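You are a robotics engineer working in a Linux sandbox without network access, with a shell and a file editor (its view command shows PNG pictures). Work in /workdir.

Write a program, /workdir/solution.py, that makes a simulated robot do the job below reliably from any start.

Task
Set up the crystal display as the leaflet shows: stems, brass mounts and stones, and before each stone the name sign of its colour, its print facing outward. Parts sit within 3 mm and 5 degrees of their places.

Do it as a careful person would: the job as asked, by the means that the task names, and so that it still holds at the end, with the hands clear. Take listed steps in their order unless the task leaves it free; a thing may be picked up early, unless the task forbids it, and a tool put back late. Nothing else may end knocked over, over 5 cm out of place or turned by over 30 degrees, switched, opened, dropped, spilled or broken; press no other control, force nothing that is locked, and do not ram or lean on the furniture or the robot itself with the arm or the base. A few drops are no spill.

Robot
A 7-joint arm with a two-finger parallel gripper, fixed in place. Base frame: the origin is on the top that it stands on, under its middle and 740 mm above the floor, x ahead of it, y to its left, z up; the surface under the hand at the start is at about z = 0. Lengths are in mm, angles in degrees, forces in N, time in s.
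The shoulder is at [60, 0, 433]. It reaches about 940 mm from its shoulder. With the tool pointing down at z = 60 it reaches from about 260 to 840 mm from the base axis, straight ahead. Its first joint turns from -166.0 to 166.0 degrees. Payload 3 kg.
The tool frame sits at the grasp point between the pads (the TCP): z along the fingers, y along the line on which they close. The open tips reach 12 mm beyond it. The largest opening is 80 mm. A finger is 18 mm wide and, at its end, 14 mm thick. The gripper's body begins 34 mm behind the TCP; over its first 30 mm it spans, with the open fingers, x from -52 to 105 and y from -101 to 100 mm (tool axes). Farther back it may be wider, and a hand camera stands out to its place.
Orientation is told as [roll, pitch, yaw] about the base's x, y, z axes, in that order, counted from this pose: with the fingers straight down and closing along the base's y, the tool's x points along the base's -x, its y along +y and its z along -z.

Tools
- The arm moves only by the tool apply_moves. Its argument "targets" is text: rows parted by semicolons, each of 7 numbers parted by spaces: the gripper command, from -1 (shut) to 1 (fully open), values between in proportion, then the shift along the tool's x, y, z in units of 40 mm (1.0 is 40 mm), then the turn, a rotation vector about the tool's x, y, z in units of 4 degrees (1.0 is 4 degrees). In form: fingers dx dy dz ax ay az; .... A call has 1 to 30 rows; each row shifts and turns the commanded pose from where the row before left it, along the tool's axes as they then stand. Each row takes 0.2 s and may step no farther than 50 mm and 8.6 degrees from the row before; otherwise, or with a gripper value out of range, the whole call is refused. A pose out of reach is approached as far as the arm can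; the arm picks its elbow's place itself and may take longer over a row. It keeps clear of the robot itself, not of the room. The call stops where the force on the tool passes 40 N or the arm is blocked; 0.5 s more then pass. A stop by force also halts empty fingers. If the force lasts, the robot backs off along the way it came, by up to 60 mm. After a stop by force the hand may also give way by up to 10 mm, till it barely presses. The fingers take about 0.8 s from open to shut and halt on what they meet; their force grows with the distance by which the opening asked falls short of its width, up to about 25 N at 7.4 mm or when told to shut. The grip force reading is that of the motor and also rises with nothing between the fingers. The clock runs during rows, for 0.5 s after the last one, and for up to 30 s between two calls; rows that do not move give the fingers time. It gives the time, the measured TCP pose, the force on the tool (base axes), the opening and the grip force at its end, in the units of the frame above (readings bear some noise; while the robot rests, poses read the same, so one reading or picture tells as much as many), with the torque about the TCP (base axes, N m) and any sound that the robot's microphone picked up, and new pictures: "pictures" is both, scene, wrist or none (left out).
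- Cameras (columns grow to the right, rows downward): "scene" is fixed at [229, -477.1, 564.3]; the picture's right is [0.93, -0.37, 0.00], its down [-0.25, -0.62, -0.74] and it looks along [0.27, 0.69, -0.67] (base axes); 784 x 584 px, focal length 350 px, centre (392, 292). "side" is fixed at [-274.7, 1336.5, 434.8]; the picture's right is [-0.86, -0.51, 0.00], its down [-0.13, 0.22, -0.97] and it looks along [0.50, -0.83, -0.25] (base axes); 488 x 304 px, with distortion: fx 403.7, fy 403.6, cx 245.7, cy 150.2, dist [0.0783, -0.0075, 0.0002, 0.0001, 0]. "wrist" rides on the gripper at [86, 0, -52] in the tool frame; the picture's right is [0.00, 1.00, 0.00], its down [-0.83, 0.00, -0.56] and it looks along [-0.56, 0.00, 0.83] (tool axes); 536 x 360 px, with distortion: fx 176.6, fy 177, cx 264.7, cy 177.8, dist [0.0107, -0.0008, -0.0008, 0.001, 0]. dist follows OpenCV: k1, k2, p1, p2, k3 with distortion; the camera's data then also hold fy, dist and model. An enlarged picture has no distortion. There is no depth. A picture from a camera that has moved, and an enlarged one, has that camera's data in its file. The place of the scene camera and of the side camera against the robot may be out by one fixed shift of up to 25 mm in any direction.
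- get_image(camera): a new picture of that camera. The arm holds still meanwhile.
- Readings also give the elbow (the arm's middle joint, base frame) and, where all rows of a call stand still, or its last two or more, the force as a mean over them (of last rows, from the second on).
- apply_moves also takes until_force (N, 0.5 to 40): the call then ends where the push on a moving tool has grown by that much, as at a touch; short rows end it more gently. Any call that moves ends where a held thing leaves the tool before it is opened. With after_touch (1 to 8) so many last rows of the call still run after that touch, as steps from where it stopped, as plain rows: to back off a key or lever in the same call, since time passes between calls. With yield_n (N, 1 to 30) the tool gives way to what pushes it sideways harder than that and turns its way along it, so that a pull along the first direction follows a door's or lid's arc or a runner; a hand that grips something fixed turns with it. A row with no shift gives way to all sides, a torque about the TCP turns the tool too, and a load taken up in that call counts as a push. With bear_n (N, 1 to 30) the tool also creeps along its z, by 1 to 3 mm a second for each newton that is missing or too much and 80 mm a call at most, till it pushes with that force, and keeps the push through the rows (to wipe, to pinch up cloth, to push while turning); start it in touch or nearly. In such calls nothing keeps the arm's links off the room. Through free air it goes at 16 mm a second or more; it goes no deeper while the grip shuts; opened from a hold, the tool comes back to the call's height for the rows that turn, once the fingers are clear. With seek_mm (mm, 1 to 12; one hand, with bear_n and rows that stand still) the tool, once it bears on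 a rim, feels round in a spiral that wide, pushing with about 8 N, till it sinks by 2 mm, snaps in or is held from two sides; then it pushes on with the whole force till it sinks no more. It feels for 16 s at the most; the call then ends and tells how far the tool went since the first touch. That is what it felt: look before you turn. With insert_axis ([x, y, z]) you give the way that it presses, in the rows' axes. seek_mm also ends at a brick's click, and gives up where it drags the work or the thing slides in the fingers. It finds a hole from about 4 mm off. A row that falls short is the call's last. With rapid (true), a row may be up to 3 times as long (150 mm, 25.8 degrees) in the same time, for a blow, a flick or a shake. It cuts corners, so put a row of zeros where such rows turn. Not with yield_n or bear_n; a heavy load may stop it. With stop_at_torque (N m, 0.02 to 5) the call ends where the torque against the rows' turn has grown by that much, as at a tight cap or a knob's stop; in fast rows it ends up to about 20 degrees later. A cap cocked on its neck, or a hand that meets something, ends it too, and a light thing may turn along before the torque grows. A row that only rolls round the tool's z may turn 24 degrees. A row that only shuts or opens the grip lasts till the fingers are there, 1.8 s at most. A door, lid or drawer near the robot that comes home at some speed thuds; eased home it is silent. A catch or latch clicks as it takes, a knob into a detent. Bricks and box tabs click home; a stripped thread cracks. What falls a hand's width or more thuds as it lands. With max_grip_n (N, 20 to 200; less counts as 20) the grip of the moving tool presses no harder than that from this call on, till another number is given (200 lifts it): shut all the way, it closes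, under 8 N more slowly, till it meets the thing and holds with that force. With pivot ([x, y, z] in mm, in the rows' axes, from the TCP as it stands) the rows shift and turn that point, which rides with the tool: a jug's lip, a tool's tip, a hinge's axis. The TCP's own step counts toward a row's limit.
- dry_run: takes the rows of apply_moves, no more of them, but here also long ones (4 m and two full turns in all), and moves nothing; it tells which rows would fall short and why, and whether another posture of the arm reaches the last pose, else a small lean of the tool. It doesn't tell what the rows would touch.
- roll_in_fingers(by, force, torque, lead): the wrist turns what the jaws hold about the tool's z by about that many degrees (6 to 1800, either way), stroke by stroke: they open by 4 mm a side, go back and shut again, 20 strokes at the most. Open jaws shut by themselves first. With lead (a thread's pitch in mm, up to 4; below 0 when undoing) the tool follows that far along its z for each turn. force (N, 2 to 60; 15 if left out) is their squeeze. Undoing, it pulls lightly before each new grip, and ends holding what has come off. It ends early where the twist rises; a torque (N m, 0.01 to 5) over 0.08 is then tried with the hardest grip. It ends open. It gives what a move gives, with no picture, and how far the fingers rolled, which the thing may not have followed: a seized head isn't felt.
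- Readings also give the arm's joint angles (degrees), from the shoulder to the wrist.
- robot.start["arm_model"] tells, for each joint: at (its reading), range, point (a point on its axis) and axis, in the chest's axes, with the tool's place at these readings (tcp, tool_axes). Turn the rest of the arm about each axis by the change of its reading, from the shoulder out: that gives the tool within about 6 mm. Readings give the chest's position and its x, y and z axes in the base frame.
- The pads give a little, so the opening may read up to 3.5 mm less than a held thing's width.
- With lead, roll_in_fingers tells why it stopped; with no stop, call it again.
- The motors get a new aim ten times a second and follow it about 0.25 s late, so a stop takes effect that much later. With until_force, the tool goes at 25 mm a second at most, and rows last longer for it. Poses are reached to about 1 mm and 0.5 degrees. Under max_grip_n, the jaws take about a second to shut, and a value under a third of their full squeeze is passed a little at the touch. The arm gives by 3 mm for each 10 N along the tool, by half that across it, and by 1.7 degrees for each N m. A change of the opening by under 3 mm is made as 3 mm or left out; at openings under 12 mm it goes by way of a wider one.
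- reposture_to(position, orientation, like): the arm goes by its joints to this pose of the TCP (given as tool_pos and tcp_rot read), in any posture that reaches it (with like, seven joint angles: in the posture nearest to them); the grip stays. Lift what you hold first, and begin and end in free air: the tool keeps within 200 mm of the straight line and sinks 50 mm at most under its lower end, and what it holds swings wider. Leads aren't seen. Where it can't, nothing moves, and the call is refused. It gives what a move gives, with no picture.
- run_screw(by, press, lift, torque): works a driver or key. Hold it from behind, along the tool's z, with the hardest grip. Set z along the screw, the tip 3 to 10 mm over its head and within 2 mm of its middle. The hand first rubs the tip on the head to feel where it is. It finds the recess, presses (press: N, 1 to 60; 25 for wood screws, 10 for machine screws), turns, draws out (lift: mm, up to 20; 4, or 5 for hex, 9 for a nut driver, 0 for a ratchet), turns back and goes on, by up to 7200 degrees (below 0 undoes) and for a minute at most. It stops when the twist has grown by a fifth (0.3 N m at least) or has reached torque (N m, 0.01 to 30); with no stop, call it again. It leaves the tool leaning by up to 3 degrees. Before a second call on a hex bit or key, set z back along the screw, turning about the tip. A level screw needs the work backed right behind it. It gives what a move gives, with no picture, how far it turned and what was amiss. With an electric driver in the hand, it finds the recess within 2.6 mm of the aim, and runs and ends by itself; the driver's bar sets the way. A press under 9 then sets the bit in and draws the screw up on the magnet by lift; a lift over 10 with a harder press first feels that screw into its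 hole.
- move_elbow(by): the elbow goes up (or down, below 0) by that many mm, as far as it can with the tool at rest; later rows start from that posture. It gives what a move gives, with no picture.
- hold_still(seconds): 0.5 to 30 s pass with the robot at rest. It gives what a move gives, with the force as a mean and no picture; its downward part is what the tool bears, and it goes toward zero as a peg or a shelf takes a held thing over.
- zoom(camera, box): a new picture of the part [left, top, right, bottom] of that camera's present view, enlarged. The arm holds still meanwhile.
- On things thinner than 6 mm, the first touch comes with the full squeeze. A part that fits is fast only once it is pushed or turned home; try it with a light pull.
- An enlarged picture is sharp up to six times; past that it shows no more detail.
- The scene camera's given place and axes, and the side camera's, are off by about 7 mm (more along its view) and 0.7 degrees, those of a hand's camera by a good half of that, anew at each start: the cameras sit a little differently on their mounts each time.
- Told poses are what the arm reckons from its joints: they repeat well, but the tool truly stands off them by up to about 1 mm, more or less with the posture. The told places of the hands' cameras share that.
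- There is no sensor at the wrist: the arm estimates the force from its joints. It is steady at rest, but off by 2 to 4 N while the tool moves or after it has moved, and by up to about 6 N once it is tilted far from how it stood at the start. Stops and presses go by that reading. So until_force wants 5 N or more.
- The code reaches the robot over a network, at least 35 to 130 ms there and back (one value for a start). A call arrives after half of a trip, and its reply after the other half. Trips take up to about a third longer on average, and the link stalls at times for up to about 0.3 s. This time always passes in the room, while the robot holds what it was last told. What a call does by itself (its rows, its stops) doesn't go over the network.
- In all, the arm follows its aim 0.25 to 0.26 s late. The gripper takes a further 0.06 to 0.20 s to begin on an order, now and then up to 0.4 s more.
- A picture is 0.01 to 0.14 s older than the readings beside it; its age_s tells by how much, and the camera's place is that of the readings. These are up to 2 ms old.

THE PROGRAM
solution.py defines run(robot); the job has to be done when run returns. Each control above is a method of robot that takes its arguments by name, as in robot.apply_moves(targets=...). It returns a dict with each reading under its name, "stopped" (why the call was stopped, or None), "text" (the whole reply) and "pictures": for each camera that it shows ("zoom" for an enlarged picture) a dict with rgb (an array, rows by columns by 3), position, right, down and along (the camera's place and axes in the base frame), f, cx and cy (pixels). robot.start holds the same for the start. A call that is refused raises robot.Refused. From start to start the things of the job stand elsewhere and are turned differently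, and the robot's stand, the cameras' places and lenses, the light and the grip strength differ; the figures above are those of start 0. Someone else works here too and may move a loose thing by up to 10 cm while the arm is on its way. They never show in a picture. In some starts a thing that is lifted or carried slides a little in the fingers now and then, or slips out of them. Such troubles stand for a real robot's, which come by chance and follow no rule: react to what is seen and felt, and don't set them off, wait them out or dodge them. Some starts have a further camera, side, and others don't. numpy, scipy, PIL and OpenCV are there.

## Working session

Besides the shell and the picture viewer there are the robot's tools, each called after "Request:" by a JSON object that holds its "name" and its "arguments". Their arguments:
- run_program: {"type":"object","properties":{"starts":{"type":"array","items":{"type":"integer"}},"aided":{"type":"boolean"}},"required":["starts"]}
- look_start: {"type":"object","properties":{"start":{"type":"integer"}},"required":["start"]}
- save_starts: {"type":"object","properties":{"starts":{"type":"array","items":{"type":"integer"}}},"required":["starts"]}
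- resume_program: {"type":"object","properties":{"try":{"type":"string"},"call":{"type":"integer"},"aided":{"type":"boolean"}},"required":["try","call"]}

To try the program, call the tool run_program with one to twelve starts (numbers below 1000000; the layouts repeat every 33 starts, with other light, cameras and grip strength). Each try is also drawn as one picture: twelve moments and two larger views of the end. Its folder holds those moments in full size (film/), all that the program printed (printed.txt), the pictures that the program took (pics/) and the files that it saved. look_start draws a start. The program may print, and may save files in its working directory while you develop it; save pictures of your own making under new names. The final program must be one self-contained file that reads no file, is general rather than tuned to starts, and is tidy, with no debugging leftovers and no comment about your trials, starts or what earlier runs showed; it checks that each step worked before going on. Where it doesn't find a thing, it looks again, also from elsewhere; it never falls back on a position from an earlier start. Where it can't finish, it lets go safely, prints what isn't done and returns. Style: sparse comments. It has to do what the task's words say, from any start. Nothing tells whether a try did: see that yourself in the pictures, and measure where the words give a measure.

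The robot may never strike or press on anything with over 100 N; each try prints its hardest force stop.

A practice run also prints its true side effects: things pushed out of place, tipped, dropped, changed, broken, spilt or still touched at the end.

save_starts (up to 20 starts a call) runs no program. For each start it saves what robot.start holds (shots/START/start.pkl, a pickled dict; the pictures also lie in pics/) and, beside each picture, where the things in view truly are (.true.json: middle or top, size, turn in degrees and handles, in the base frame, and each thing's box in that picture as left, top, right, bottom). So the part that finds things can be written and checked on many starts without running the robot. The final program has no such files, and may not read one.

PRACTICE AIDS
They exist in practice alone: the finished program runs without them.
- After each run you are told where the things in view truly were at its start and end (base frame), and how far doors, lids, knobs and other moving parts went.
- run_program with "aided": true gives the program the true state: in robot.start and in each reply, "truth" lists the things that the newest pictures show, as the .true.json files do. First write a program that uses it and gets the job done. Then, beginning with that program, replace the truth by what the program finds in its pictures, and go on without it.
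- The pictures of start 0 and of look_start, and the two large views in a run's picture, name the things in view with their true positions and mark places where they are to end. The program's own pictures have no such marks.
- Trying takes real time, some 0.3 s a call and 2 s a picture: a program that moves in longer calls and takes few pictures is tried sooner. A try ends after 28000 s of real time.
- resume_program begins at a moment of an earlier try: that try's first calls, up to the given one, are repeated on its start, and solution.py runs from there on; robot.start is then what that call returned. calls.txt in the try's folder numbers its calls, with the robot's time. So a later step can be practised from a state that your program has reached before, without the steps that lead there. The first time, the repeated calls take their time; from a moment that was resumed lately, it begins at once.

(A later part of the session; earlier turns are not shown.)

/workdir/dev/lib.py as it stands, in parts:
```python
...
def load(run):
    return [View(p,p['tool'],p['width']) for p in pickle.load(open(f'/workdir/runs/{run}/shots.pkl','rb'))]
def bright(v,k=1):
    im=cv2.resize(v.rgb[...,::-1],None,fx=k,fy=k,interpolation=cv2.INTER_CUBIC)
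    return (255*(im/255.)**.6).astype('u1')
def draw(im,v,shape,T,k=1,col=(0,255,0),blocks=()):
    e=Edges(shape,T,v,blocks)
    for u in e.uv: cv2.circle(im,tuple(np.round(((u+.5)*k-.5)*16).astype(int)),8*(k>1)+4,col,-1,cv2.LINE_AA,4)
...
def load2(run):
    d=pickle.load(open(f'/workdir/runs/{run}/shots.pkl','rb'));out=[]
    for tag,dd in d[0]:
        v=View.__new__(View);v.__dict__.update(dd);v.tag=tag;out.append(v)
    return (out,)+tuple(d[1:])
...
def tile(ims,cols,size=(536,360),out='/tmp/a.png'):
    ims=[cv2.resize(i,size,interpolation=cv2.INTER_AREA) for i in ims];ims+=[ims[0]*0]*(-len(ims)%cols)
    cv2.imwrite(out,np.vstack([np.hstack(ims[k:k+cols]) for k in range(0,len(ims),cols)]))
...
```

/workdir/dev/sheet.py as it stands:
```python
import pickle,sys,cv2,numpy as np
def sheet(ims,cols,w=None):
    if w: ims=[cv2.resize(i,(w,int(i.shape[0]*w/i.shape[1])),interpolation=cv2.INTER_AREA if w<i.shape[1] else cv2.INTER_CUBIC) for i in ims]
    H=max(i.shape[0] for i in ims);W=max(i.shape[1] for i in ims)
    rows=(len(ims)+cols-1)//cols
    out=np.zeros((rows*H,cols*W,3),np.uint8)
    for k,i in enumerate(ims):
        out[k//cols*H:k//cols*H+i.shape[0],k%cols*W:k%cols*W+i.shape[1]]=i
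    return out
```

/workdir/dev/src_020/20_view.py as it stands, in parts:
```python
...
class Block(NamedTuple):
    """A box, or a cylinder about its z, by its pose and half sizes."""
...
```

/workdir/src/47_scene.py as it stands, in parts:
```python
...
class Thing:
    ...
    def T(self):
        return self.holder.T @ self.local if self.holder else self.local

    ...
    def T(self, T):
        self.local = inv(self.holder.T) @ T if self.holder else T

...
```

```bash
cd /workdir; sed -n '1115,1135p' runs/023_start37/printed.txt | cut -c1-190; grep -n -E '^(TAKE|PUT|FEEL|HOLD|SLID|SITS|NOTSITS|Trouble|Not done|SEARCH|FORGET|READ).*sign' runs/023_start43/printed.txt | cut -c1-170 | head -60; cat dev/show.py; python - <<'E'
import json,glob
for f in sorted(glob.glob('shots/1/pics/*scene*.true.json')+glob.glob('shots/1/*scene*.true.json'))[:1]:
    d=json.load(open(f)); print(type(d)); 
    for t in (d if isinstance(d,list) else d.get('things',d)): print(t)
E
```

```text
   slide [ 0.66 -0.97 19.77]  miss [-0.46 -0.83 -0.17] F [ 1.8 -1.  -1.9] w 47.8  
   fit#175 measure STONES["green" score 0.83 seen 0.75 d [-0.04  0.78  0.09] [0. 0. 0.]
SITS green stone [-0.04  0.78  0.09] lean 0.0
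   fit#176 check_seat BASE score 0.82 seen 0.39 d [0.12 0.01 0.94] [ 0.    0.   -0.08]
   fit#176 measure SIGN.shape score 0.62 seen 0.78 d [ 0.54  0.29 -0.  ] [0. 0. 0.]
SITS yellow sign [ 0.54  0.29 -0.  ] lean 0.0
   fit#176 measure SIGN.shape score 0.49 seen 0.77 d [-0.52 -0.03 -0.  ] [0. 0. 0.]
   fit#176 measure SIGN.shape score 0.54 seen 0.77 d [-0.38 -0.69 -0.01] [ 1.95 -1.07  0.  ]
   fit#176 measure SIGN.shape score 0.55 seen 0.77 d [-0.06 -0.05  0.01] [ 0.07 -0.19  0.43]
SITS blue sign [-0.52 -0.03 -0.  ] lean 0.0
   fit#176 measure STONES["yellow score 0.62 seen 0.72 d [-0.86 -0.61 -0.03] [0. 0. 0.]
SITS yellow stone [-0.86 -0.61 -0.03] lean 0.0
   fit#176 measure STONES["blue"] score 0.82 seen 0.66 d [ 0.68 -0.21 -0.03] [0. 0. 0.]
SITS blue stone [ 0.68 -0.21 -0.03] lean 0.0
   fit#177 check_seat BASE score 0.75 seen 0.30 d [ 0.6   0.57 -0.1 ] [0. 0. 0.]
   fit#177 measure SIGN.shape score 0.72 seen 0.63 d [ 0.73 -0.35 -0.  ] [0. 0. 0.]
SITS green sign [ 0.73 -0.35 -0.  ] lean 0.0
   fit#177 measure STONES["green" score 0.77 seen 1.00 d [ 0.19  0.07 -0.03] [0. 0. 0.]
SITS green stone [ 0.19  0.07 -0.03] lean 0.0
   fit#178 check_seat BASE score 0.87 seen 0.42 d [ 0.2  -0.27 -0.36] [ 0.    0.   -0.01]
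   fit#178 measure SIGN.shape score 0.65 seen 0.78 d [-0.21 -0.15 -0.01] [0. 0. 0.]
46:TAKE green sign [ 518. -190.   11.] cost 2.7 (270, 28, 4, 0, 0, (0, 0), 0.0, 0.0) tilt 10/9 lean 0 t=112
60:PUT green sign [335.4  11.4  23. ] on block t=138
67:HOLD #28 green sign [-4.7 -0.7 28.2] err [-0.7 -1.4 -0. ] lean 0/0
74:HOLD #29 green sign [-4.9 -0.7 28.2] err [-0.5 -1.2 -0.2] lean 0/1
80:FEEL green sign True [ 0.45 -0.45 -1.84] toolx [-0.7  0.7] pecks 1
88:SITS green sign [-0.55 -0.36 -0.02] lean 0.0
89:TAKE purple sign [ 570. -129.   10.] cost 4.3 (270, 28, 4, 0, 0, (0, 0), 0.0, 0.0) tilt 30/30 lean 0 t=154
102:PUT purple sign [247.4  98.2  23.7] on block t=172
108:HOLD #34 purple sign [-13.2  -1.   25.8] err [-0.2 -0.7 -0.6] lean 1/0
115:HOLD #35 purple sign [-13.   -0.7  25.9] err [-0.6 -0.9 -0.5] lean 0/1
129:FEEL purple sign True [ 1.34 -1.07 -1.99] toolx [-0.6  0.6] pecks 2
140:SITS purple sign [-0.51 -0.17  0.02] lean 0.0
141:TAKE yellow sign [ 544. -160.   11.] cost 1.4 (270, 28, 4, 0, 0, (0, 0), 0.0, 0.0) tilt 0/0 lean 0 t=198
152:PUT yellow sign [423.4 -76.7  23.4] on block t=216
156:HOLD #40 yellow sign [ 0.1 -0.7 28.4] lean 0/?
162:HOLD #41 yellow sign [ 0.3 -0.5 28.1] lean 0/?
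171:FEEL yellow sign True [ 0.05 -0.55 -1.89] toolx [-0.7  0.7] pecks 1
178:SITS yellow sign [-0.09  0.11 -0.01] lean 0.0
179:TAKE pink sign [623. -69.  11.] cost 3.5 (270, 28, 4, 0, 0, (0, 0), 0.0, 0.0) tilt 10/9 lean 0 t=234
193:PUT pink sign [290.6  54.6  23.4] on block t=252
200:HOLD #46 pink sign [-4.9 -0.7 28.5] err [-1.6 -1.3 -0.2] lean 0/0
207:HOLD #47 pink sign [-4.9 -0.8 28.1] err [-0.8 -1.1 -0.2] lean 1/0
253:FEEL pink sign False [-1.2   0.17  1.77] toolx [-0.7  0.7] pecks 6
258:HOLD #48 pink sign [-4.3 -0.4 29.3] err [-0.4 -1.5 -0.8] lean 0/0
270:HOLD #49 pink sign [-4.6 -1.  29.2] err [-0.1 -2.6 -1.2] lean 0/0
292:FEEL pink sign True [ 1.59 -0.98 -2.27] toolx [-0.7  0.7] pecks 4
302:SITS pink sign [-0.09  0.19 -0.02] lean 0.0
303:TAKE blue sign [ 597. -100.   11.] cost 1.9 (270, 28, 4, 0, 0, (0, 0), 0.0, 0.0) tilt 0/0 lean 0 t=332
316:PUT blue sign [379.1 -33.   23.4] on block t=348
323:HOLD #54 blue sign [-0.5 -0.7 27.3] err [-1.3 -0.2  0.3] lean 0/0
330:HOLD #55 blue sign [-0.3 -0.9 27.5] err [-1.4 -1.2  0.6] lean 0/0
336:FEEL blue sign True [ 0.41  0.04 -3.39] toolx [-0.7  0.7] pecks 1
344:SITS blue sign [-0.04  0.53 -0.04] lean 0.0
998:NOTSITS yellow sign [-1.55 -0.61 -0.15] lean 3.8
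1003:SITS yellow sign [-0.25  0.45 -0.07] lean 0.0
1005:SITS blue sign [-0.76 -0.64 -0.04] lean 0.0
1012:SITS green sign [ 0.1  -0.14 -0.  ] lean 0.0
1017:SITS purple sign [ 0.84  0.5  -0.01] lean 0.0
1019:SITS pink sign [ 0.43  0.01 -0.  ] lean 0.0
from lib import *
# show.py run n [n..] : pictures with the fits made on them
V,err,sc,F=load2(sys.argv[1])[:4];ims=[];k=1
for n in map(int,sys.argv[2:]):
    v=V[n];im=bright(v,k)
    last={}
    for f in F:
        if f[0]==n: last.setdefault((f[1],f[2]),f)
    for f in last.values():
        v.T=f[9];v.eye=v.T[:3,3]
        if f[2]!='?': draw(im,v,eval(f[2]),f[4],k,(0,255,0),[Block(*b) for b in f[8]])
    cv2.putText(im,str(n),(5,20),0,.7,(255,255,255));ims.append(im)
tile(ims,min(3,len(ims)) if len(ims)!=4 else 2,(536,360) if len(ims)>4 else (804,540))
<class 'dict'>
{'name': 'short brass stem', 'centre': [390.0, 338.0, 42.0], 'size': [10.0, 10.0, 60.0], 'yaw': -92.0, 'tilt': 0, 'foot_top_z': [12.0, 72.0], 'box': [350, 319, 358, 330]}
{'name': 'brass mount', 'centre': [426.0, 205.0, 13.0], 'size': [39.0, 39.0, 26.0], 'yaw': 81.0, 'tilt': 0, 'foot_top_z': [0.0, 26.0], 'box': [362, 267, 379, 284]}
{'name': 'purple amethyst stone', 'centre': [305.0, -324.0, 33.0], 'size': [26.0, 31.0, 66.0], 'yaw': -155.0, 'tilt': 0, 'foot_top_z': [0.0, 66.0], 'box': [477, 146, 491, 168]}
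{'name': 'purple name sign', 'centre': [338.0, -152.0, 28.0], 'size': [50.0, 4.0, 34.0], 'yaw': -95.0, 'tilt': 0, 'foot_top_z': [11.0, 45.0], 'box': [452, 180, 462, 198]}
{'name': 'medium brass stem', 'centre': [394.0, 438.0, 57.0], 'size': [10.0, 10.0, 90.0], 'yaw': -92.0, 'tilt': 0, 'foot_top_z': [12.0, 102.0], 'box': [316, 361, 330, 375]}
{'name': 'brass mount', 'centre': [150.0, 281.0, 13.0], 'size': [39.0, 39.0, 26.0], 'yaw': -98.0, 'tilt': 0, 'foot_top_z': [0.0, 26.0], 'box': [465, 345, 486, 365]}
{'name': 'pink rose quartz stone', 'centre': [423.0, -284.0, 22.0], 'size': [43.0, 43.0, 44.0], 'yaw': 6.0, 'tilt': 0, 'foot_top_z': [0.0, 44.0], 'box': [437, 149, 451, 166]}
{'name': 'pink name sign', 'centre': [417.0, -158.0, 28.0], 'size': [50.0, 4.0, 34.0], 'yaw': -95.0, 'tilt': 0, 'foot_top_z': [11.0, 45.0], 'box': [426, 170, 436, 188]}
{'name': 'long brass stem', 'centre': [395.0, 488.0, 72.0], 'size': [10.0, 10.0, 120.0], 'yaw': -92.0, 'tilt': 0, 'foot_top_z': [12.0, 132.0], 'box': [291, 385, 315, 401]}
{'name': 'brass mount', 'centre': [561.0, 493.0, 13.0], 'size': [39.0, 39.0, 26.0], 'yaw': -93.0, 'tilt': 0, 'foot_top_z': [0.0, 26.0], 'box': [230, 352, 253, 372]}
{'name': 'green malachite stone', 'centre': [144.0, -254.0, 29.0], 'size': [40.0, 40.0, 58.0], 'yaw': 168.0, 'tilt': 0, 'foot_top_z': [0.0, 58.0], 'box': [523, 177, 541, 199]}
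{'name': 'green name sign', 'centre': [258.0, -145.0, 28.0], 'size': [50.0, 4.0, 34.0], 'yaw': -95.0, 'tilt': 0, 'foot_top_z': [11.0, 45.0], 'box': [478, 189, 489, 208]}
{'name': 'medium brass stem', 'centre': [388.0, 288.0, 57.0], 'size': [10.0, 10.0, 90.0], 'yaw': -92.0, 'tilt': 0, 'foot_top_z': [12.0, 102.0], 'box': [362, 291, 370, 310]}
{'name': 'brass mount', 'centre': [394.0, 144.0, 13.0], 'size': [39.0, 39.0, 26.0], 'yaw': 86.0, 'tilt': 0, 'foot_top_z': [0.0, 26.0], 'box': [386, 253, 402, 270]}
{'name': 'blue lapis stone', 'centre': [198.0, -378.0, 35.0], 'size': [31.0, 31.0, 70.0], 'yaw': 132.0, 'tilt': 0, 'foot_top_z': [0.0, 70.0], 'box': [515, 144, 532, 168]}
{'name': 'blue name sign', 'centre': [377.0, -155.0, 28.0], 'size': [50.0, 4.0, 34.0], 'yaw': -95.0, 'tilt': 0, 'foot_top_z': [11.0, 45.0], 'box': [439, 175, 449, 193]}
```

```bash
cd /workdir; sed -n '75,88p;208,302p' runs/023_start43/printed.txt | cut -c1-170 | sed -E 's/stopped in row ([0-9]+).*/STOP \1/; s/\{.until_force.: ([0-9]+)\}/u\1/; s/  +/ /g' | grep -v 'fit#'
```

```text
 truth green name sign [335. 12. 51.] yaw -45.0 tilt 0
 slide [ 0.85 -0.05 -20.16] u8 miss [-0.15 0.05 -0.34] F [ 1.1 -0.4 -1.3] w 4.1 
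 truth green name sign [336. 12. 48.] yaw -45.0 tilt 0
 slide [ 0. 0. -5.16] u6 miss [ 0.6 -0.5 1.66] F [2.4 1.8 1.3] w 4.1 STOP 7
FEEL green sign True [ 0.45 -0.45 -1.84] toolx [-0.7 0.7] pecks 1
 truth green name sign [336. 11. 40.] yaw -45.0 tilt 0
 slide [ 0. 0. -13.16] u7 miss [-0.2 -0.4 5.06] F [0.4 1. 3.5] w 4.1 STOP 8
 slide [0. 0. 0.5] miss [0.3 0.1 0.4] F [ 0.9 0.9 -0.3] w 4.1 
 slide [0. 0. 0.] miss [0. 0. 0.] F [0.4 1.1 0.4] w 12.0 
 slide [ 3.73 -3.7 29.5 ] miss [-0.63 0.5 -0.2 ] F [-1. 1.3 -1.5] w 12.0 
 slide [ 0.63 -0.5 30.2 ] miss [ 0.17 0.2 -0.2 ] F [ 0.3 0.7 -0.4] w 12.0 
SITS green sign [-0.55 -0.36 -0.02] lean 0.0
 truth pink name sign [292. 57. 51.] yaw -45.0 tilt 1
 slide [ 0. -0.07 -20.47] u8 miss [0.3 0.57 0.17] F [-0.2 0.7 1.3] w 4.1 
 slide [-0.21 -0.4 -0.08] miss [-0.09 -0.7 -0.12] F [0.8 2.5 1.9] w 4.1 
 slide [0. 0.37 0.02] miss [ 0.5 0.83 -0.02] F [0.2 0.4 1.6] w 4.1 
 slide [-0.35 -0.47 0.02] miss [-0.25 -0.83 0.68] F [-1.5 1.7 0.4] w 4.1 
 slide [ 0.07 0.44 -0.33] miss [-0.17 -0.44 0.03] F [-1.6 1.7 0.3] w 4.1 
 slide [ 0.14 0.44 -0.18] miss [0.36 0.76 0.18] F [-1.5 0.2 0. ] w 4.1 
 truth pink name sign [293. 57. 48.] yaw -45.0 tilt 1
 slide [ 0. 0. -5.87] u6 miss [0.4 0.1 2.87] F [-0.8 2.1 3.2] w 4.1 STOP 6
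 slide [0. 0. 2.5] miss [-0.7 -0.3 0. ] F [-0.8 1.8 -0.5] w 4.1 
 slide [ 0. -0.72 0.13] u8 miss [-0.4 -0.08 0.57] F [ 0.6 2.8 -0.4] w 4.1 
 slide [ 0.28 0.05 -0.28] miss [ 0.72 0.05 -0.62] F [-0.5 0.9 -1. ] w 4.1 
 slide [-0.42 -0.02 0.17] miss [ 0.22 0.22 -0.47] F [-0.6 1.9 0.4] w 4.1 
 slide [-0.28 -0.16 0.32] miss [-0.72 0.26 0.88] F [0.5 1.9 0.4] w 4.1 
 slide [ 0.42 -0.23 -0.28] miss [ 0.68 0.13 -0.22] F [0.1 1.4 0.6] w 4.1 
 slide [-0.35 -0.16 -0.03] miss [-0.05 -0.84 -0.07] F [-0.7 3.1 -0.6] w 4.1 
 slide [ 0. 0. -5.47] u6 miss [0. 0.2 2.67] F [ 0.4 1.6 -0.7] w 4.1 STOP 7
 slide [0. 0. 2.5] miss [-0.5 0. -0.2] F [-0.8 1.3 -0.2] w 4.1 
 slide [0.23 0.75 0.53] u8 miss [0.37 0.45 0.27] F [1.4 0.4 0.3] w 4.1 
 slide [-0.26 -0.31 -0.13] miss [-0.14 -0.49 -0.37] F [ 1.1 -0.1 -0.4] w 4.1 
 slide [0.02 0.25 0.12] miss [ 0.18 0.55 -0.22] F [ 0.4 0.8 -0.5] w 4.1 
 slide [-0.12 -0.31 0.17] miss [-0.18 -0.59 0.53] F [-0.8 1.7 -0.9] w 4.1 
 slide [ 0.09 0.32 -0.18] miss [-0.09 -0.02 0.08] F [ 0. 2. -0.7] w 4.1 
 slide [ 0. 0. -5.77] u6 miss [0.2 0. 3.27] F [ 1.2 -0.6 0.9] w 4.1 STOP 5
 slide [0. 0. 2.5] miss [-0.4 -0.3 0.1] F [ 0. -0.7 0.6] w 4.1 
 slide [ 1.21 0.27 -0.37] u8 miss [ 0.49 0.63 -0.03] F [-0.7 0.3 -0.6] w 4.1 
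 slide [-0.34 -0.44 0.02] miss [ 0.24 0.44 -0.12] F [-0.6 0. -0.5] w 4.1 
 slide [-0.27 -0.44 0.07] miss [-0.03 -0.46 -0.37] F [-1.1 2.4 0.1] w 4.1 
 slide [ 0. 0. -5.07] u6 miss [-0.9 0.2 3.17] F [0.4 1.8 1.5] w 4.1 STOP 5
 slide [0. 0. 2.5] miss [ 0. 0. -0.1] F [ 1.1 0.8 -0.2] w 4.1 
 slide [-0.6 1.14 -0.07] u8 miss [ 0.9 0.06 -0.13] F [ 2.2 1.4 -1.2] w 4.1 
 slide [-0.63 -0.04 0.07] miss [-0.57 0.34 0.53] F [ 2.2 0.4 -0.8] w 4.1 
 slide [ 0.21 -0.25 -0.23] miss [-0.31 -0.65 0.23] F [ 3.8 1.4 -1.1] w 4.1 
 slide [ 0.28 0.38 -0.23] miss [-0.08 0.52 -0.07] F [2. 0.4 0.2] w 4.1 
 slide [ 0.14 -0.25 -0.08] miss [ 1.06 -0.25 0.18] F [ 1.7 1.3 -1.3] w 4.1 
 slide [-0.7 0.1 -0.13] miss [-0.2 0.3 -0.27] F [ 1.4 2.8 -1. ] w 4.1 
 slide [ 0. 0. -5.37] u6 miss [ 0. -0.7 2.87] F [2.3 0. 0.3] w 4.1 STOP 4
 slide [0. 0. 2.5] miss [-0.3 -0.2 0.6] F [ 1.6 1. -0.6] w 4.1 
 slide [-0.33 0.11 -0.47] u8 miss [0.43 0.19 0.07] F [ 0.5 -0.3 0. ] w 4.1 
 truth pink name sign [289. 58. 51.] yaw -45.0 tilt 0
 slide [-0.3 -0.13 -0.03] miss [-0.4 0.43 -0.17] F [ 1.5 0.6 -0.1] w 4.1 
 slide [ 0.19 -0.34 0.07] miss [ 0.11 -0.26 -0.27] F [-1.1 0.4 0.8] w 4.1 
 slide [ 0. 0. -5.17] u6 miss [0.2 0.2 3.07] F [-0.7 -0.2 1.8] w 4.1 STOP 6
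 slide [0. 0. 2.5] miss [-0.2 -0.1 -0.3] F [ 0.4 1. -1. ] w 4.1 
FEEL pink sign False [-1.2 0.17 1.77] toolx [-0.7 0.7] pecks 6
 slide [ 1.2 -0.17 20.23] miss [-0.7 -0.03 0.17] F [ 1.8 1.2 -2.2] w 4.1 
HOLD #48 pink sign [-4.3 -0.4 29.3] err [-0.4 -1.5 -0.8] lean 0/0
 slide [ -4.47 4.44 -38.89] u8 miss [-0.03 0.26 -0.51] F [0.4 1.1 0.4] w 4.1 
HOLD #49 pink sign [-4.6 -1. 29.2] err [-0.1 -2.6 -1.2] lean 0/0
 slide [ 0.31 -0.02 -19.43] u8 miss [ 0.49 -0.08 0.03] F [1.3 0. 0.2] w 4.1 
 slide [-0.34 0.06 -0.01] miss [ 0.34 -0.36 -0.09] F [-0.3 0.6 0.8] w 4.1 
 slide [-0.34 0.27 0.04] miss [-0.86 0.53 -0.24] F [0.8 1.2 2.3] w 4.1 
 slide [ 0.5 -0.29 0.14] miss [ 0.3 -0.31 0.46] F [0.6 1. 0.5] w 4.1 
 slide [ 0. 0. -5.83] u6 miss [0.2 0.3 2.03] F [0.5 1.9 2.5] w 4.1 STOP 8
 slide [0. 0. 2.5] miss [-0.2 -0.1 -0.4] F [ 0.8 1.3 -1.1] w 4.1 
 slide [-0.62 0.52 1.37] u8 miss [-0.18 0.38 0.33] F [ 0.6 0.2 -2. ] w 4.1 
 slide [ 0.13 -0.27 -0.16] miss [-0.23 -0.63 -0.14] F [ 1.7 -0.3 -2. ] w 4.1 
 slide [ 0.2 0.36 -0.01] miss [0. 0.94 0.31] F [ 0.4 0. -1. ] w 4.1 
 slide [ 0.06 -0.55 -0.16] miss [ 0.44 -0.75 -0.34] F [-0.4 3. 1.1] w 4.1 
 slide [-0.29 0.36 0.09] miss [-0.61 0.14 -0.19] F [-0.7 1.1 0.4] w 4.1 
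 slide [0.34 0.01 0.14] miss [-0.44 -0.21 0.76] F [2.2 1.5 0.9] w 4.1 
 slide [ 0. 0. -6.13] u6 miss [0.6 0.8 1.93] F [0.8 0.9 0.9] w 4.1 STOP 6
 slide [0. 0. 2.5] miss [-0.1 -0.1 -0.4] F [-0.7 1. -0.2] w 4.1 
 slide [ 0.44 -0.13 1.47] u8 miss [-0.04 -0.07 0.03] F [-0.5 1.1 0.1] w 4.1 
 slide [ 0. 0. -5.53] u6 miss [-0.4 0.4 1.93] F [-0.4 0.8 2.2] w 4.1 STOP 7
 slide [0. 0. 2.5] miss [ 0.1 -0.2 -0.6] F [0.3 1.2 0.9] w 4.1 
 slide [ 1.39 -1.9 1.67] u8 miss [ 0.41 -0.1 0.23] F [-0.8 1.9 0.9] w 4.1 
 slide [-0.28 0.07 -0.11] miss [0.18 0.03 0.01] F [-0.7 1.9 1.6] w 4.1 
 slide [ 0. 0. -5.63] u6 miss [ 0.4 -0.1 1.23] F [1.6 1.1 3.3] w 4.1 
FEEL pink sign True [ 1.59 -0.98 -2.27] toolx [-0.7 0.7] pecks 4
 slide [ 0. 0. -12.73] u7 miss [ 0.1 -0.4 12.33] F [0.5 1.1 1.1] w 4.1 STOP 3
 slide [-1.07 0.88 0.5 ] miss [-0.73 0.82 0.8 ] F [0.8 0.7 0.2] w 4.1 
 slide [ 0. 0. -13.63] u15 miss [ 0.5 -1. 12.13] F [ 0.2 1.5 -0.5] w 4.1 STOP 5
 slide [0. 0. 0.5] miss [0.1 0.2 0.6] F [ 0.4 1.1 -1.3] w 4.1 
 truth pink name sign [291. 57. 44.] yaw -45.0 tilt 12
 slide [0. 0. 0.] miss [-1.2 0.1 -0.2] F [ 2.9 -0.3 -1.1] w 12.0 
 slide [ 3.36 -3.42 29.09] miss [ 0.64 0.22 -0.09] F [ 1.2 2.1 -0.4] w 12.0 
 slide [-0.64 -0.22 30.09] miss [0.04 0.62 0.61] F [ 0.9 1. -2.1] w 12.0 
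SITS pink sign [-0.09 0.19 -0.02] lean 0.0
```

```bash
cd /workdir; sed -n '193,208p;254,272p' runs/023_start43/printed.txt | cut -c1-170 | grep -E 'fit#|HOLD'; PYTHONPATH=dev python dev/show.py 023_start43 47 49 50 51
```

```text
   fit#46 check_hold SIGN.shape score 0.86 seen 0.88 d [ 0.2  -0.71  0.4 ] [ 0.1   0.25 -0.23]
   fit#46 check_hold SIGN.shape score 0.84 seen 0.88 d [ 0.97 -0.74 -3.75] [ 0.    1.07 -0.  ]
   fit#46 check_hold SIGN.shape score 0.87 seen 0.88 d [ 0.06 -0.03 -0.04] [ 0.12  0.04 -0.17]
HOLD #46 pink sign [-4.9 -0.7 28.5] err [-1.6 -1.3 -0.2] lean 0/0
   fit#46 check_seat BASE score 0.96 seen 0.32 d [ 0.31 -0.12 -0.  ] [ 0.    0.   -0.16]
   fit#47 check_hold SIGN.shape score 0.82 seen 0.89 d [ 0.02 -0.84  0.05] [ 0.11  0.94 -0.37]
   fit#47 check_hold SIGN.shape score 0.80 seen 0.89 d [ 0.99 -0.9  -4.04] [ 0.   1.1 -0. ]
   fit#47 check_hold SIGN.shape score 0.82 seen 0.89 d [-0.06 -0.05  0.02] [ 0.18  0.   -0.18]
HOLD #47 pink sign [-4.9 -0.8 28.1] err [-0.8 -1.1 -0.2] lean 1/0
   fit#47 check_seat BASE score 0.94 seen 0.21 d [ 0.2  -0.03  0.01] [ 0.    0.   -0.03]
   fit#48 check_hold SIGN.shape score 0.75 seen 0.74 d [ 0.56 -0.37  1.24] [ 0.1   1.22 -0.16]
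   fit#48 check_hold SIGN.shape score 0.74 seen 0.75 d [ 0.72 -0.37 -2.42] [-0.    1.11  0.  ]
   fit#48 check_hold SIGN.shape score 0.73 seen 0.74 d [ 0.3  -0.03  0.01] [ 0.09 -0.42 -0.1 ]
HOLD #48 pink sign [-4.3 -0.4 29.3] err [-0.4 -1.5 -0.8] lean 0/0
   fit#48 check_seat BASE score 0.96 seen 0.31 d [ 0.    0.24 -0.11] [0.   0.   0.03]
   fit#49 check_hold SIGN.shape score 0.71 seen 0.87 d [ 0.25 -1.03  1.12] [ 0.09  1.07 -0.24]
   fit#49 check_hold SIGN.shape score 0.67 seen 0.87 d [ 0.46 -1.   -2.41] [ 0.    0.21 -0.  ]
   fit#49 check_hold SIGN.shape score 0.71 seen 0.87 d [-0.11 -0.09 -0.11] [ 0.15  0.6  -0.13]
   fit#49 check_hold SIGN.shape score 0.57 seen 0.79 d [ 0.8  -0.65  5.8 ] [ 0.    3.94 -0.  ]
   fit#49 check_hold SIGN.shape score 0.58 seen 0.79 d [ 0.01 -0.03  0.04] [ 0.12 -0.03 -0.27]
   fit#49 check_hold SIGN.shape score 0.56 seen 0.79 d [ 1.35 -0.6  -1.24] [ 0.    2.08 -0.  ]
   fit#49 check_hold SIGN.shape score 0.57 seen 0.79 d [-0.02  0.02  0.02] [ 0.1   0.16 -0.43]
   fit#49 check_hold SIGN.shape score 0.59 seen 0.68 d [ 0.27 -0.51 -5.36] [ 0.   -0.78 -0.  ]
   fit#49 check_hold SIGN.shape score 0.58 seen 0.80 d [ 0.02  0.13 -0.03] [ 0.05  0.05 -0.7 ]
HOLD #49 pink sign [-4.6 -1.  29.2] err [-0.1 -2.6 -1.2] lean 0/0
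   fit#49 check_seat BASE score 0.95 seen 0.20 d [ 0.01 -0.45  0.12] [ 0.    0.   -0.02]Traceback (most recent call last):
  File "/workdir/dev/show.py", line 1, in <module>
    from lib import *
  File "/workdir/dev/lib.py", line 2, in <module>
    from sheet import *
  File "/workdir/dev/sheet.py", line 1, in <module>
    import pickle,sys,cv2,numpy as np
ModuleNotFoundError: No module named 'cv2'
```

View /tmp/a.png

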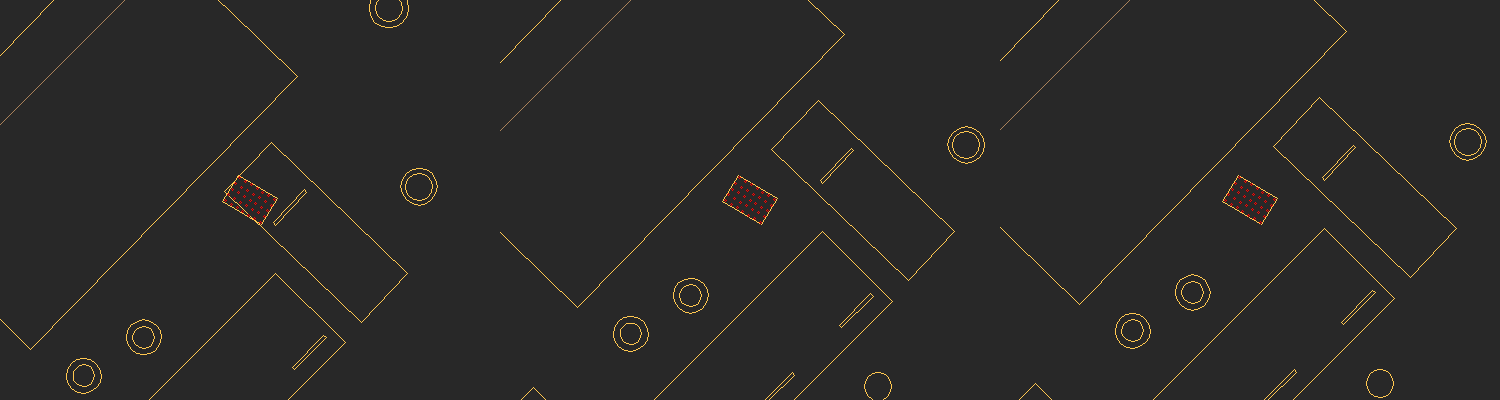

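```bash
cd /workdir; echo $PYTHONPATH; python dev/show.py 023_start43 47 49 50 51
```

```text
(no output)
```

View /tmp/a.png

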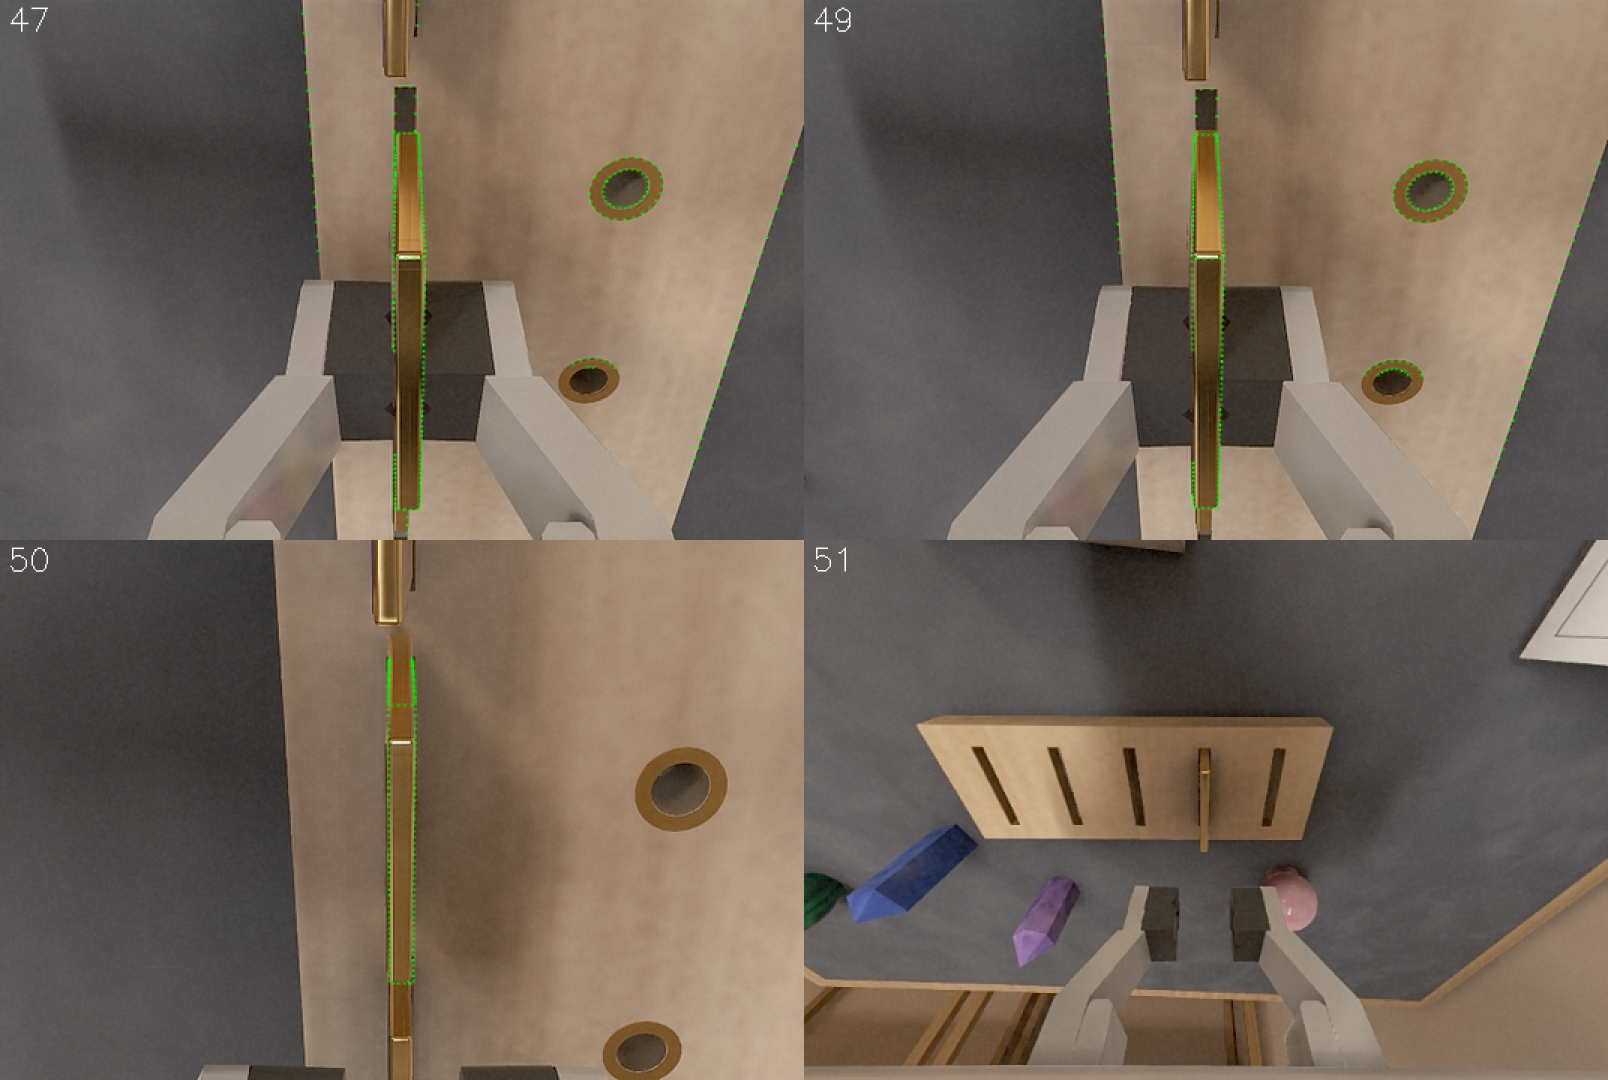

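```bash
cd /workdir; sed -n '1013,1022p' runs/023_start43/printed.txt | cut -c1-170; cat > dev/show2.py <<'E'
from lib import *
# show2.py run:n ... : pictures with all last fits drawn
ims=[]
for a in sys.argv[1:]:
    r,n=a.split(':');n=int(n)
    V,err,sc,F=load2(r)[:4];v=V[n];im=bright(v,1)
    for f in F:
        if f[0]==n and f[2]!='?' and f[1]!='check_seat':
            v.T=f[9];v.eye=v.T[:3,3];draw(im,v,eval(f[2]),f[4],1,(0,255,0),[Block(*b) for b in f[8]])
    cv2.putText(im,a,(5,20),0,.7,(255,255,255));ims.append(im)
tile(ims,min(3,len(ims)) if len(ims)!=4 else 2,(536,360) if len(ims)>4 else (804,540))
E
python dev/show2.py 023_start37:176 023_start37:71 023_start43:$(sed -n '1018p' runs/023_start43/printed.txt | sed -E 's/.*fit#([0-9]+).*/\1/') 023_start37:70; cat src/40_fit.py
```

```text
   fit#150 measure STONES["green" score 0.78 seen 0.82 d [ 1.55 -0.43  0.04] [0. 0. 0.]
SITS green stone [ 1.55 -0.43  0.04] lean 0.0
   fit#151 check_seat BASE score 0.86 seen 0.28 d [ 0.34  0.34 -0.  ] [0.   0.   0.02]
   fit#151 measure SIGN.shape score 0.70 seen 0.61 d [ 0.84  0.5  -0.01] [0. 0. 0.]
SITS purple sign [ 0.84  0.5  -0.01] lean 0.0
   fit#151 measure SIGN.shape score 0.72 seen 0.63 d [ 0.43  0.01 -0.  ] [0. 0. 0.]
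SITS pink sign [ 0.43  0.01 -0.  ] lean 0.0
   fit#151 measure STONES["purple score 0.75 seen 0.80 d [ 0.51 -1.06 -0.09] [0. 0. 0.]
SITS purple stone [ 0.51 -1.06 -0.09] lean 0.0
   fit#151 measure STONES["pink"] score 0.65 seen 1.00 d [ 1.92  0.23 -0.04] [0. 0. 0.]


# ---------------------------------------------------------------- fitting shapes to edges

FREE = np.eye(6)


class Edges:
    """The visible edges of a shape in one view."""

    def __init__(self, shape, T, view, blocks=()):
        eye = apply(inv(T), view.eye)
        spacing = max(shape.radius / 40, 4 * np.linalg.norm(eye - shape.middle) / view.focal[0])
        own, way, weight = shape.outline(eye, spacing)
        pts = apply(T, own)
        keep = view.sees(pts, blocks) & (pts[:, 2] > -5)
        self.view, self.own, self.weight, pts = view, own[keep], weight[keep], pts[keep]
        self.whole = weight.sum()
        self.uv = view.project(pts)
        self.along = unit(view.project(apply(T, self.own + 0.05 * way[keep])) - self.uv)
        self.normal = self.along[:, ::-1] * [1, -1]
        slope = np.stack([((view.project(pts + 0.05 * T[:3, k]) - self.uv) * self.normal).sum(1) / 0.05
                          for k in range(3)], 1)
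        self.jacobian = np.c_[slope, np.radians(np.cross(self.own, slope))]

    def contrast(self, step, count):
        """Edge strength across each edge point, at steps from -count to count."""
        across = np.arange(-count - 1, count + 2)[:, None] * step * self.normal[:, None] + self.uv[:, None]
        colour = sum(self.view.sample(across + t * self.along[:, None]) for t in (-1.5, 0, 1.5)) / 3
        level = ndimage.uniform_filter1d(np.linalg.norm(colour, axis=-1), 11, mode='nearest')
        return np.linalg.norm(colour[:, 2:] - colour[:, :-2], axis=-1) / (level[:, 1:-1] + 40)

    def offsets(self, reach):
        """Offset in pixels to the best edge within reach, and its strength from 0 to 1."""
        count = int(np.ceil(reach)) + 1
        g = self.contrast(1.0, count)
        mid = g[:, 1:-1]
        peaks = np.where((mid >= g[:, :-2]) & (mid > g[:, 2:]), strength(mid), 0)
        k = (peaks * np.exp(-0.5 * (np.arange(1 - count, count) / reach) ** 2)).argmax(1)
        i = np.arange(len(g))
        a, b, c = g[i, k], g[i, k + 1], g[i, k + 2]
        return k + 1 - count + np.clip(0.5 * (a - c) / np.minimum(a - 2 * b + c, -1e-6), -0.5, 0.5), peaks[i, k]


def strength(contrast):
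    return contrast ** 2 / (contrast ** 2 + 0.07 ** 2)


class Fit(NamedTuple):
    T: np.ndarray
    score: float
    seen: float
    length: float = 0.0


def edges_in(shape, T, views, blocks, lengthwise):
    edges = [e for e in (Edges(shape, T, v, blocks) for v in views) if len(e.uv) > 3]
    for e in edges if lengthwise else ():
        telling = abs(e.jacobian[:, 2]) + 0.01
        e.weight = e.weight * (0.5 + 0.5 * telling / np.average(telling, weights=e.weight))
    return edges


def search(edges, ways, spread, rng):
    """The step within the spread that lays the most edge points on edges."""
    tables, slopes = [], []
    for e in edges:
        J = e.jacobian @ ways.T
        step = max(1.0, np.linalg.norm(J * spread, axis=1).max() * 1.3 / 24)
        table = ndimage.gaussian_filter1d(strength(e.contrast(step, 24)), 0.7)
        tables.append((table - 0.5 * table.mean(1, keepdims=True)) * e.weight[:, None])
        slopes.append(J / step)
    every = max(1, sum(map(len, tables)) // 350)
    table, J = np.concatenate(tables)[::every], np.concatenate(slopes)[::every]
    table = table / np.concatenate([e.weight for e in edges])[::every].sum()
    steps = np.r_[np.zeros((1, len(spread))), rng.uniform(-1, 1, (400 * len(spread), len(spread)))]
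    for k in range(5):
        at = np.clip(np.rint(steps * spread @ J.T).astype(int) + 24, 0, 48)
        score = table[np.arange(len(table)), at].sum(1) - 0.02 * (steps ** 2).mean(1)
        best = steps[np.argsort(-score)[:max(3, 24 >> k)]]
        near = np.repeat(best, 360 // len(best), 0)
        steps = np.r_[best, np.clip(near + rng.normal(0, 0.2 * 0.55 ** k, near.shape), -1.1, 1.1)]
    return best[0] * spread


def fit(shape, T, views, ways, spread, blocks=(), trust=None, lengthwise=False):
    """Moves a shape along the given twists, by up to about the spread, onto the edges in the views.

    With lengthwise, the few edges that tell where it is along its own axis count as much as the rest."""
    ways, spread = np.array(ways, float), np.array(spread, float)
    stiff = 1 / np.array(spread if trust is None else trust, float) ** 2
    rng, total = np.random.default_rng(0), np.zeros(len(spread))
    for scale in (1, 0.3, 0.1):
        edges = edges_in(shape, T, views, blocks, lengthwise)
        if not edges or max(abs(e.jacobian @ ways.T * spread * scale).max() for e in edges) < 2.5:
            break
        step = search(edges, ways, spread * scale, rng)
        T, total = T @ twist(step @ ways), total + step
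    for reach in (3.0, 2.0, 1.5, 1.5):
        edges = edges_in(shape, T, views, blocks, lengthwise)
        if not edges:
            return Fit(T, 0.0, 0.0)
        J = np.concatenate([e.jacobian for e in edges]) @ ways.T
        weight = np.concatenate([e.weight for e in edges])
        off, sure = np.concatenate([e.offsets(reach) for e in edges], 1)
        step = np.zeros(len(spread))
        for _ in range(3):
            w = weight / weight.mean() * sure / (1 + ((off - J @ step) / (0.4 * reach)) ** 2) / 4
            step = np.linalg.solve(J.T * w @ J + np.diag(stiff), J.T * w @ off - stiff * total)
        T, total = T @ twist(step @ ways), total + step
    score = weight @ (sure * np.exp(-0.5 * ((off - J @ step) / 1.2) ** 2)) / weight.sum()
    return Fit(T, score, weight.sum() / np.mean([e.whole for e in edges]), weight.sum())


def calibrate(views, poses, error, blocks):
    """The camera's error on its mount and the base's pose, from views in which the base was fitted."""
    terms = []
    for view, T in zip(views, poses):
        e = Edges(BASE, T, view, blocks)
        off, sure = e.offsets(1.5)
        terms.append((e, e.uv + off[:, None] * e.normal, np.sqrt(sure * e.weight / e.weight.mean())))
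    start = upright(*poses[0][:2, 3], 0, yaw_of(poses[0]))

    def residuals(v):
        out = [v[:3] / 6, v[3:6] / 0.8, v[9:] / 0.4]
        for (e, uv, w), slack in zip(terms, v[9:].reshape(-1, 3)):
            pts = apply(start @ upright(*v[6:8], 0, v[8]), e.own) + slack
            miss = ((e.view.mount(twist(v[:6])).project(pts) - uv) * e.normal).sum(1)
            out.append(0.4 * w * np.arctan(miss))
        return np.concatenate(out)

    v = np.r_[error[:3, 3], rotvec(error[:3, :3]), np.zeros(3), np.ravel([T[:3, 3] - start[:3, 3] for T in poses])]
    v = optimize.least_squares(residuals, v, method='lm', max_nfev=3000).x
    return twist(v[:6]), start @ upright(*v[6:8], 0, v[8])
```

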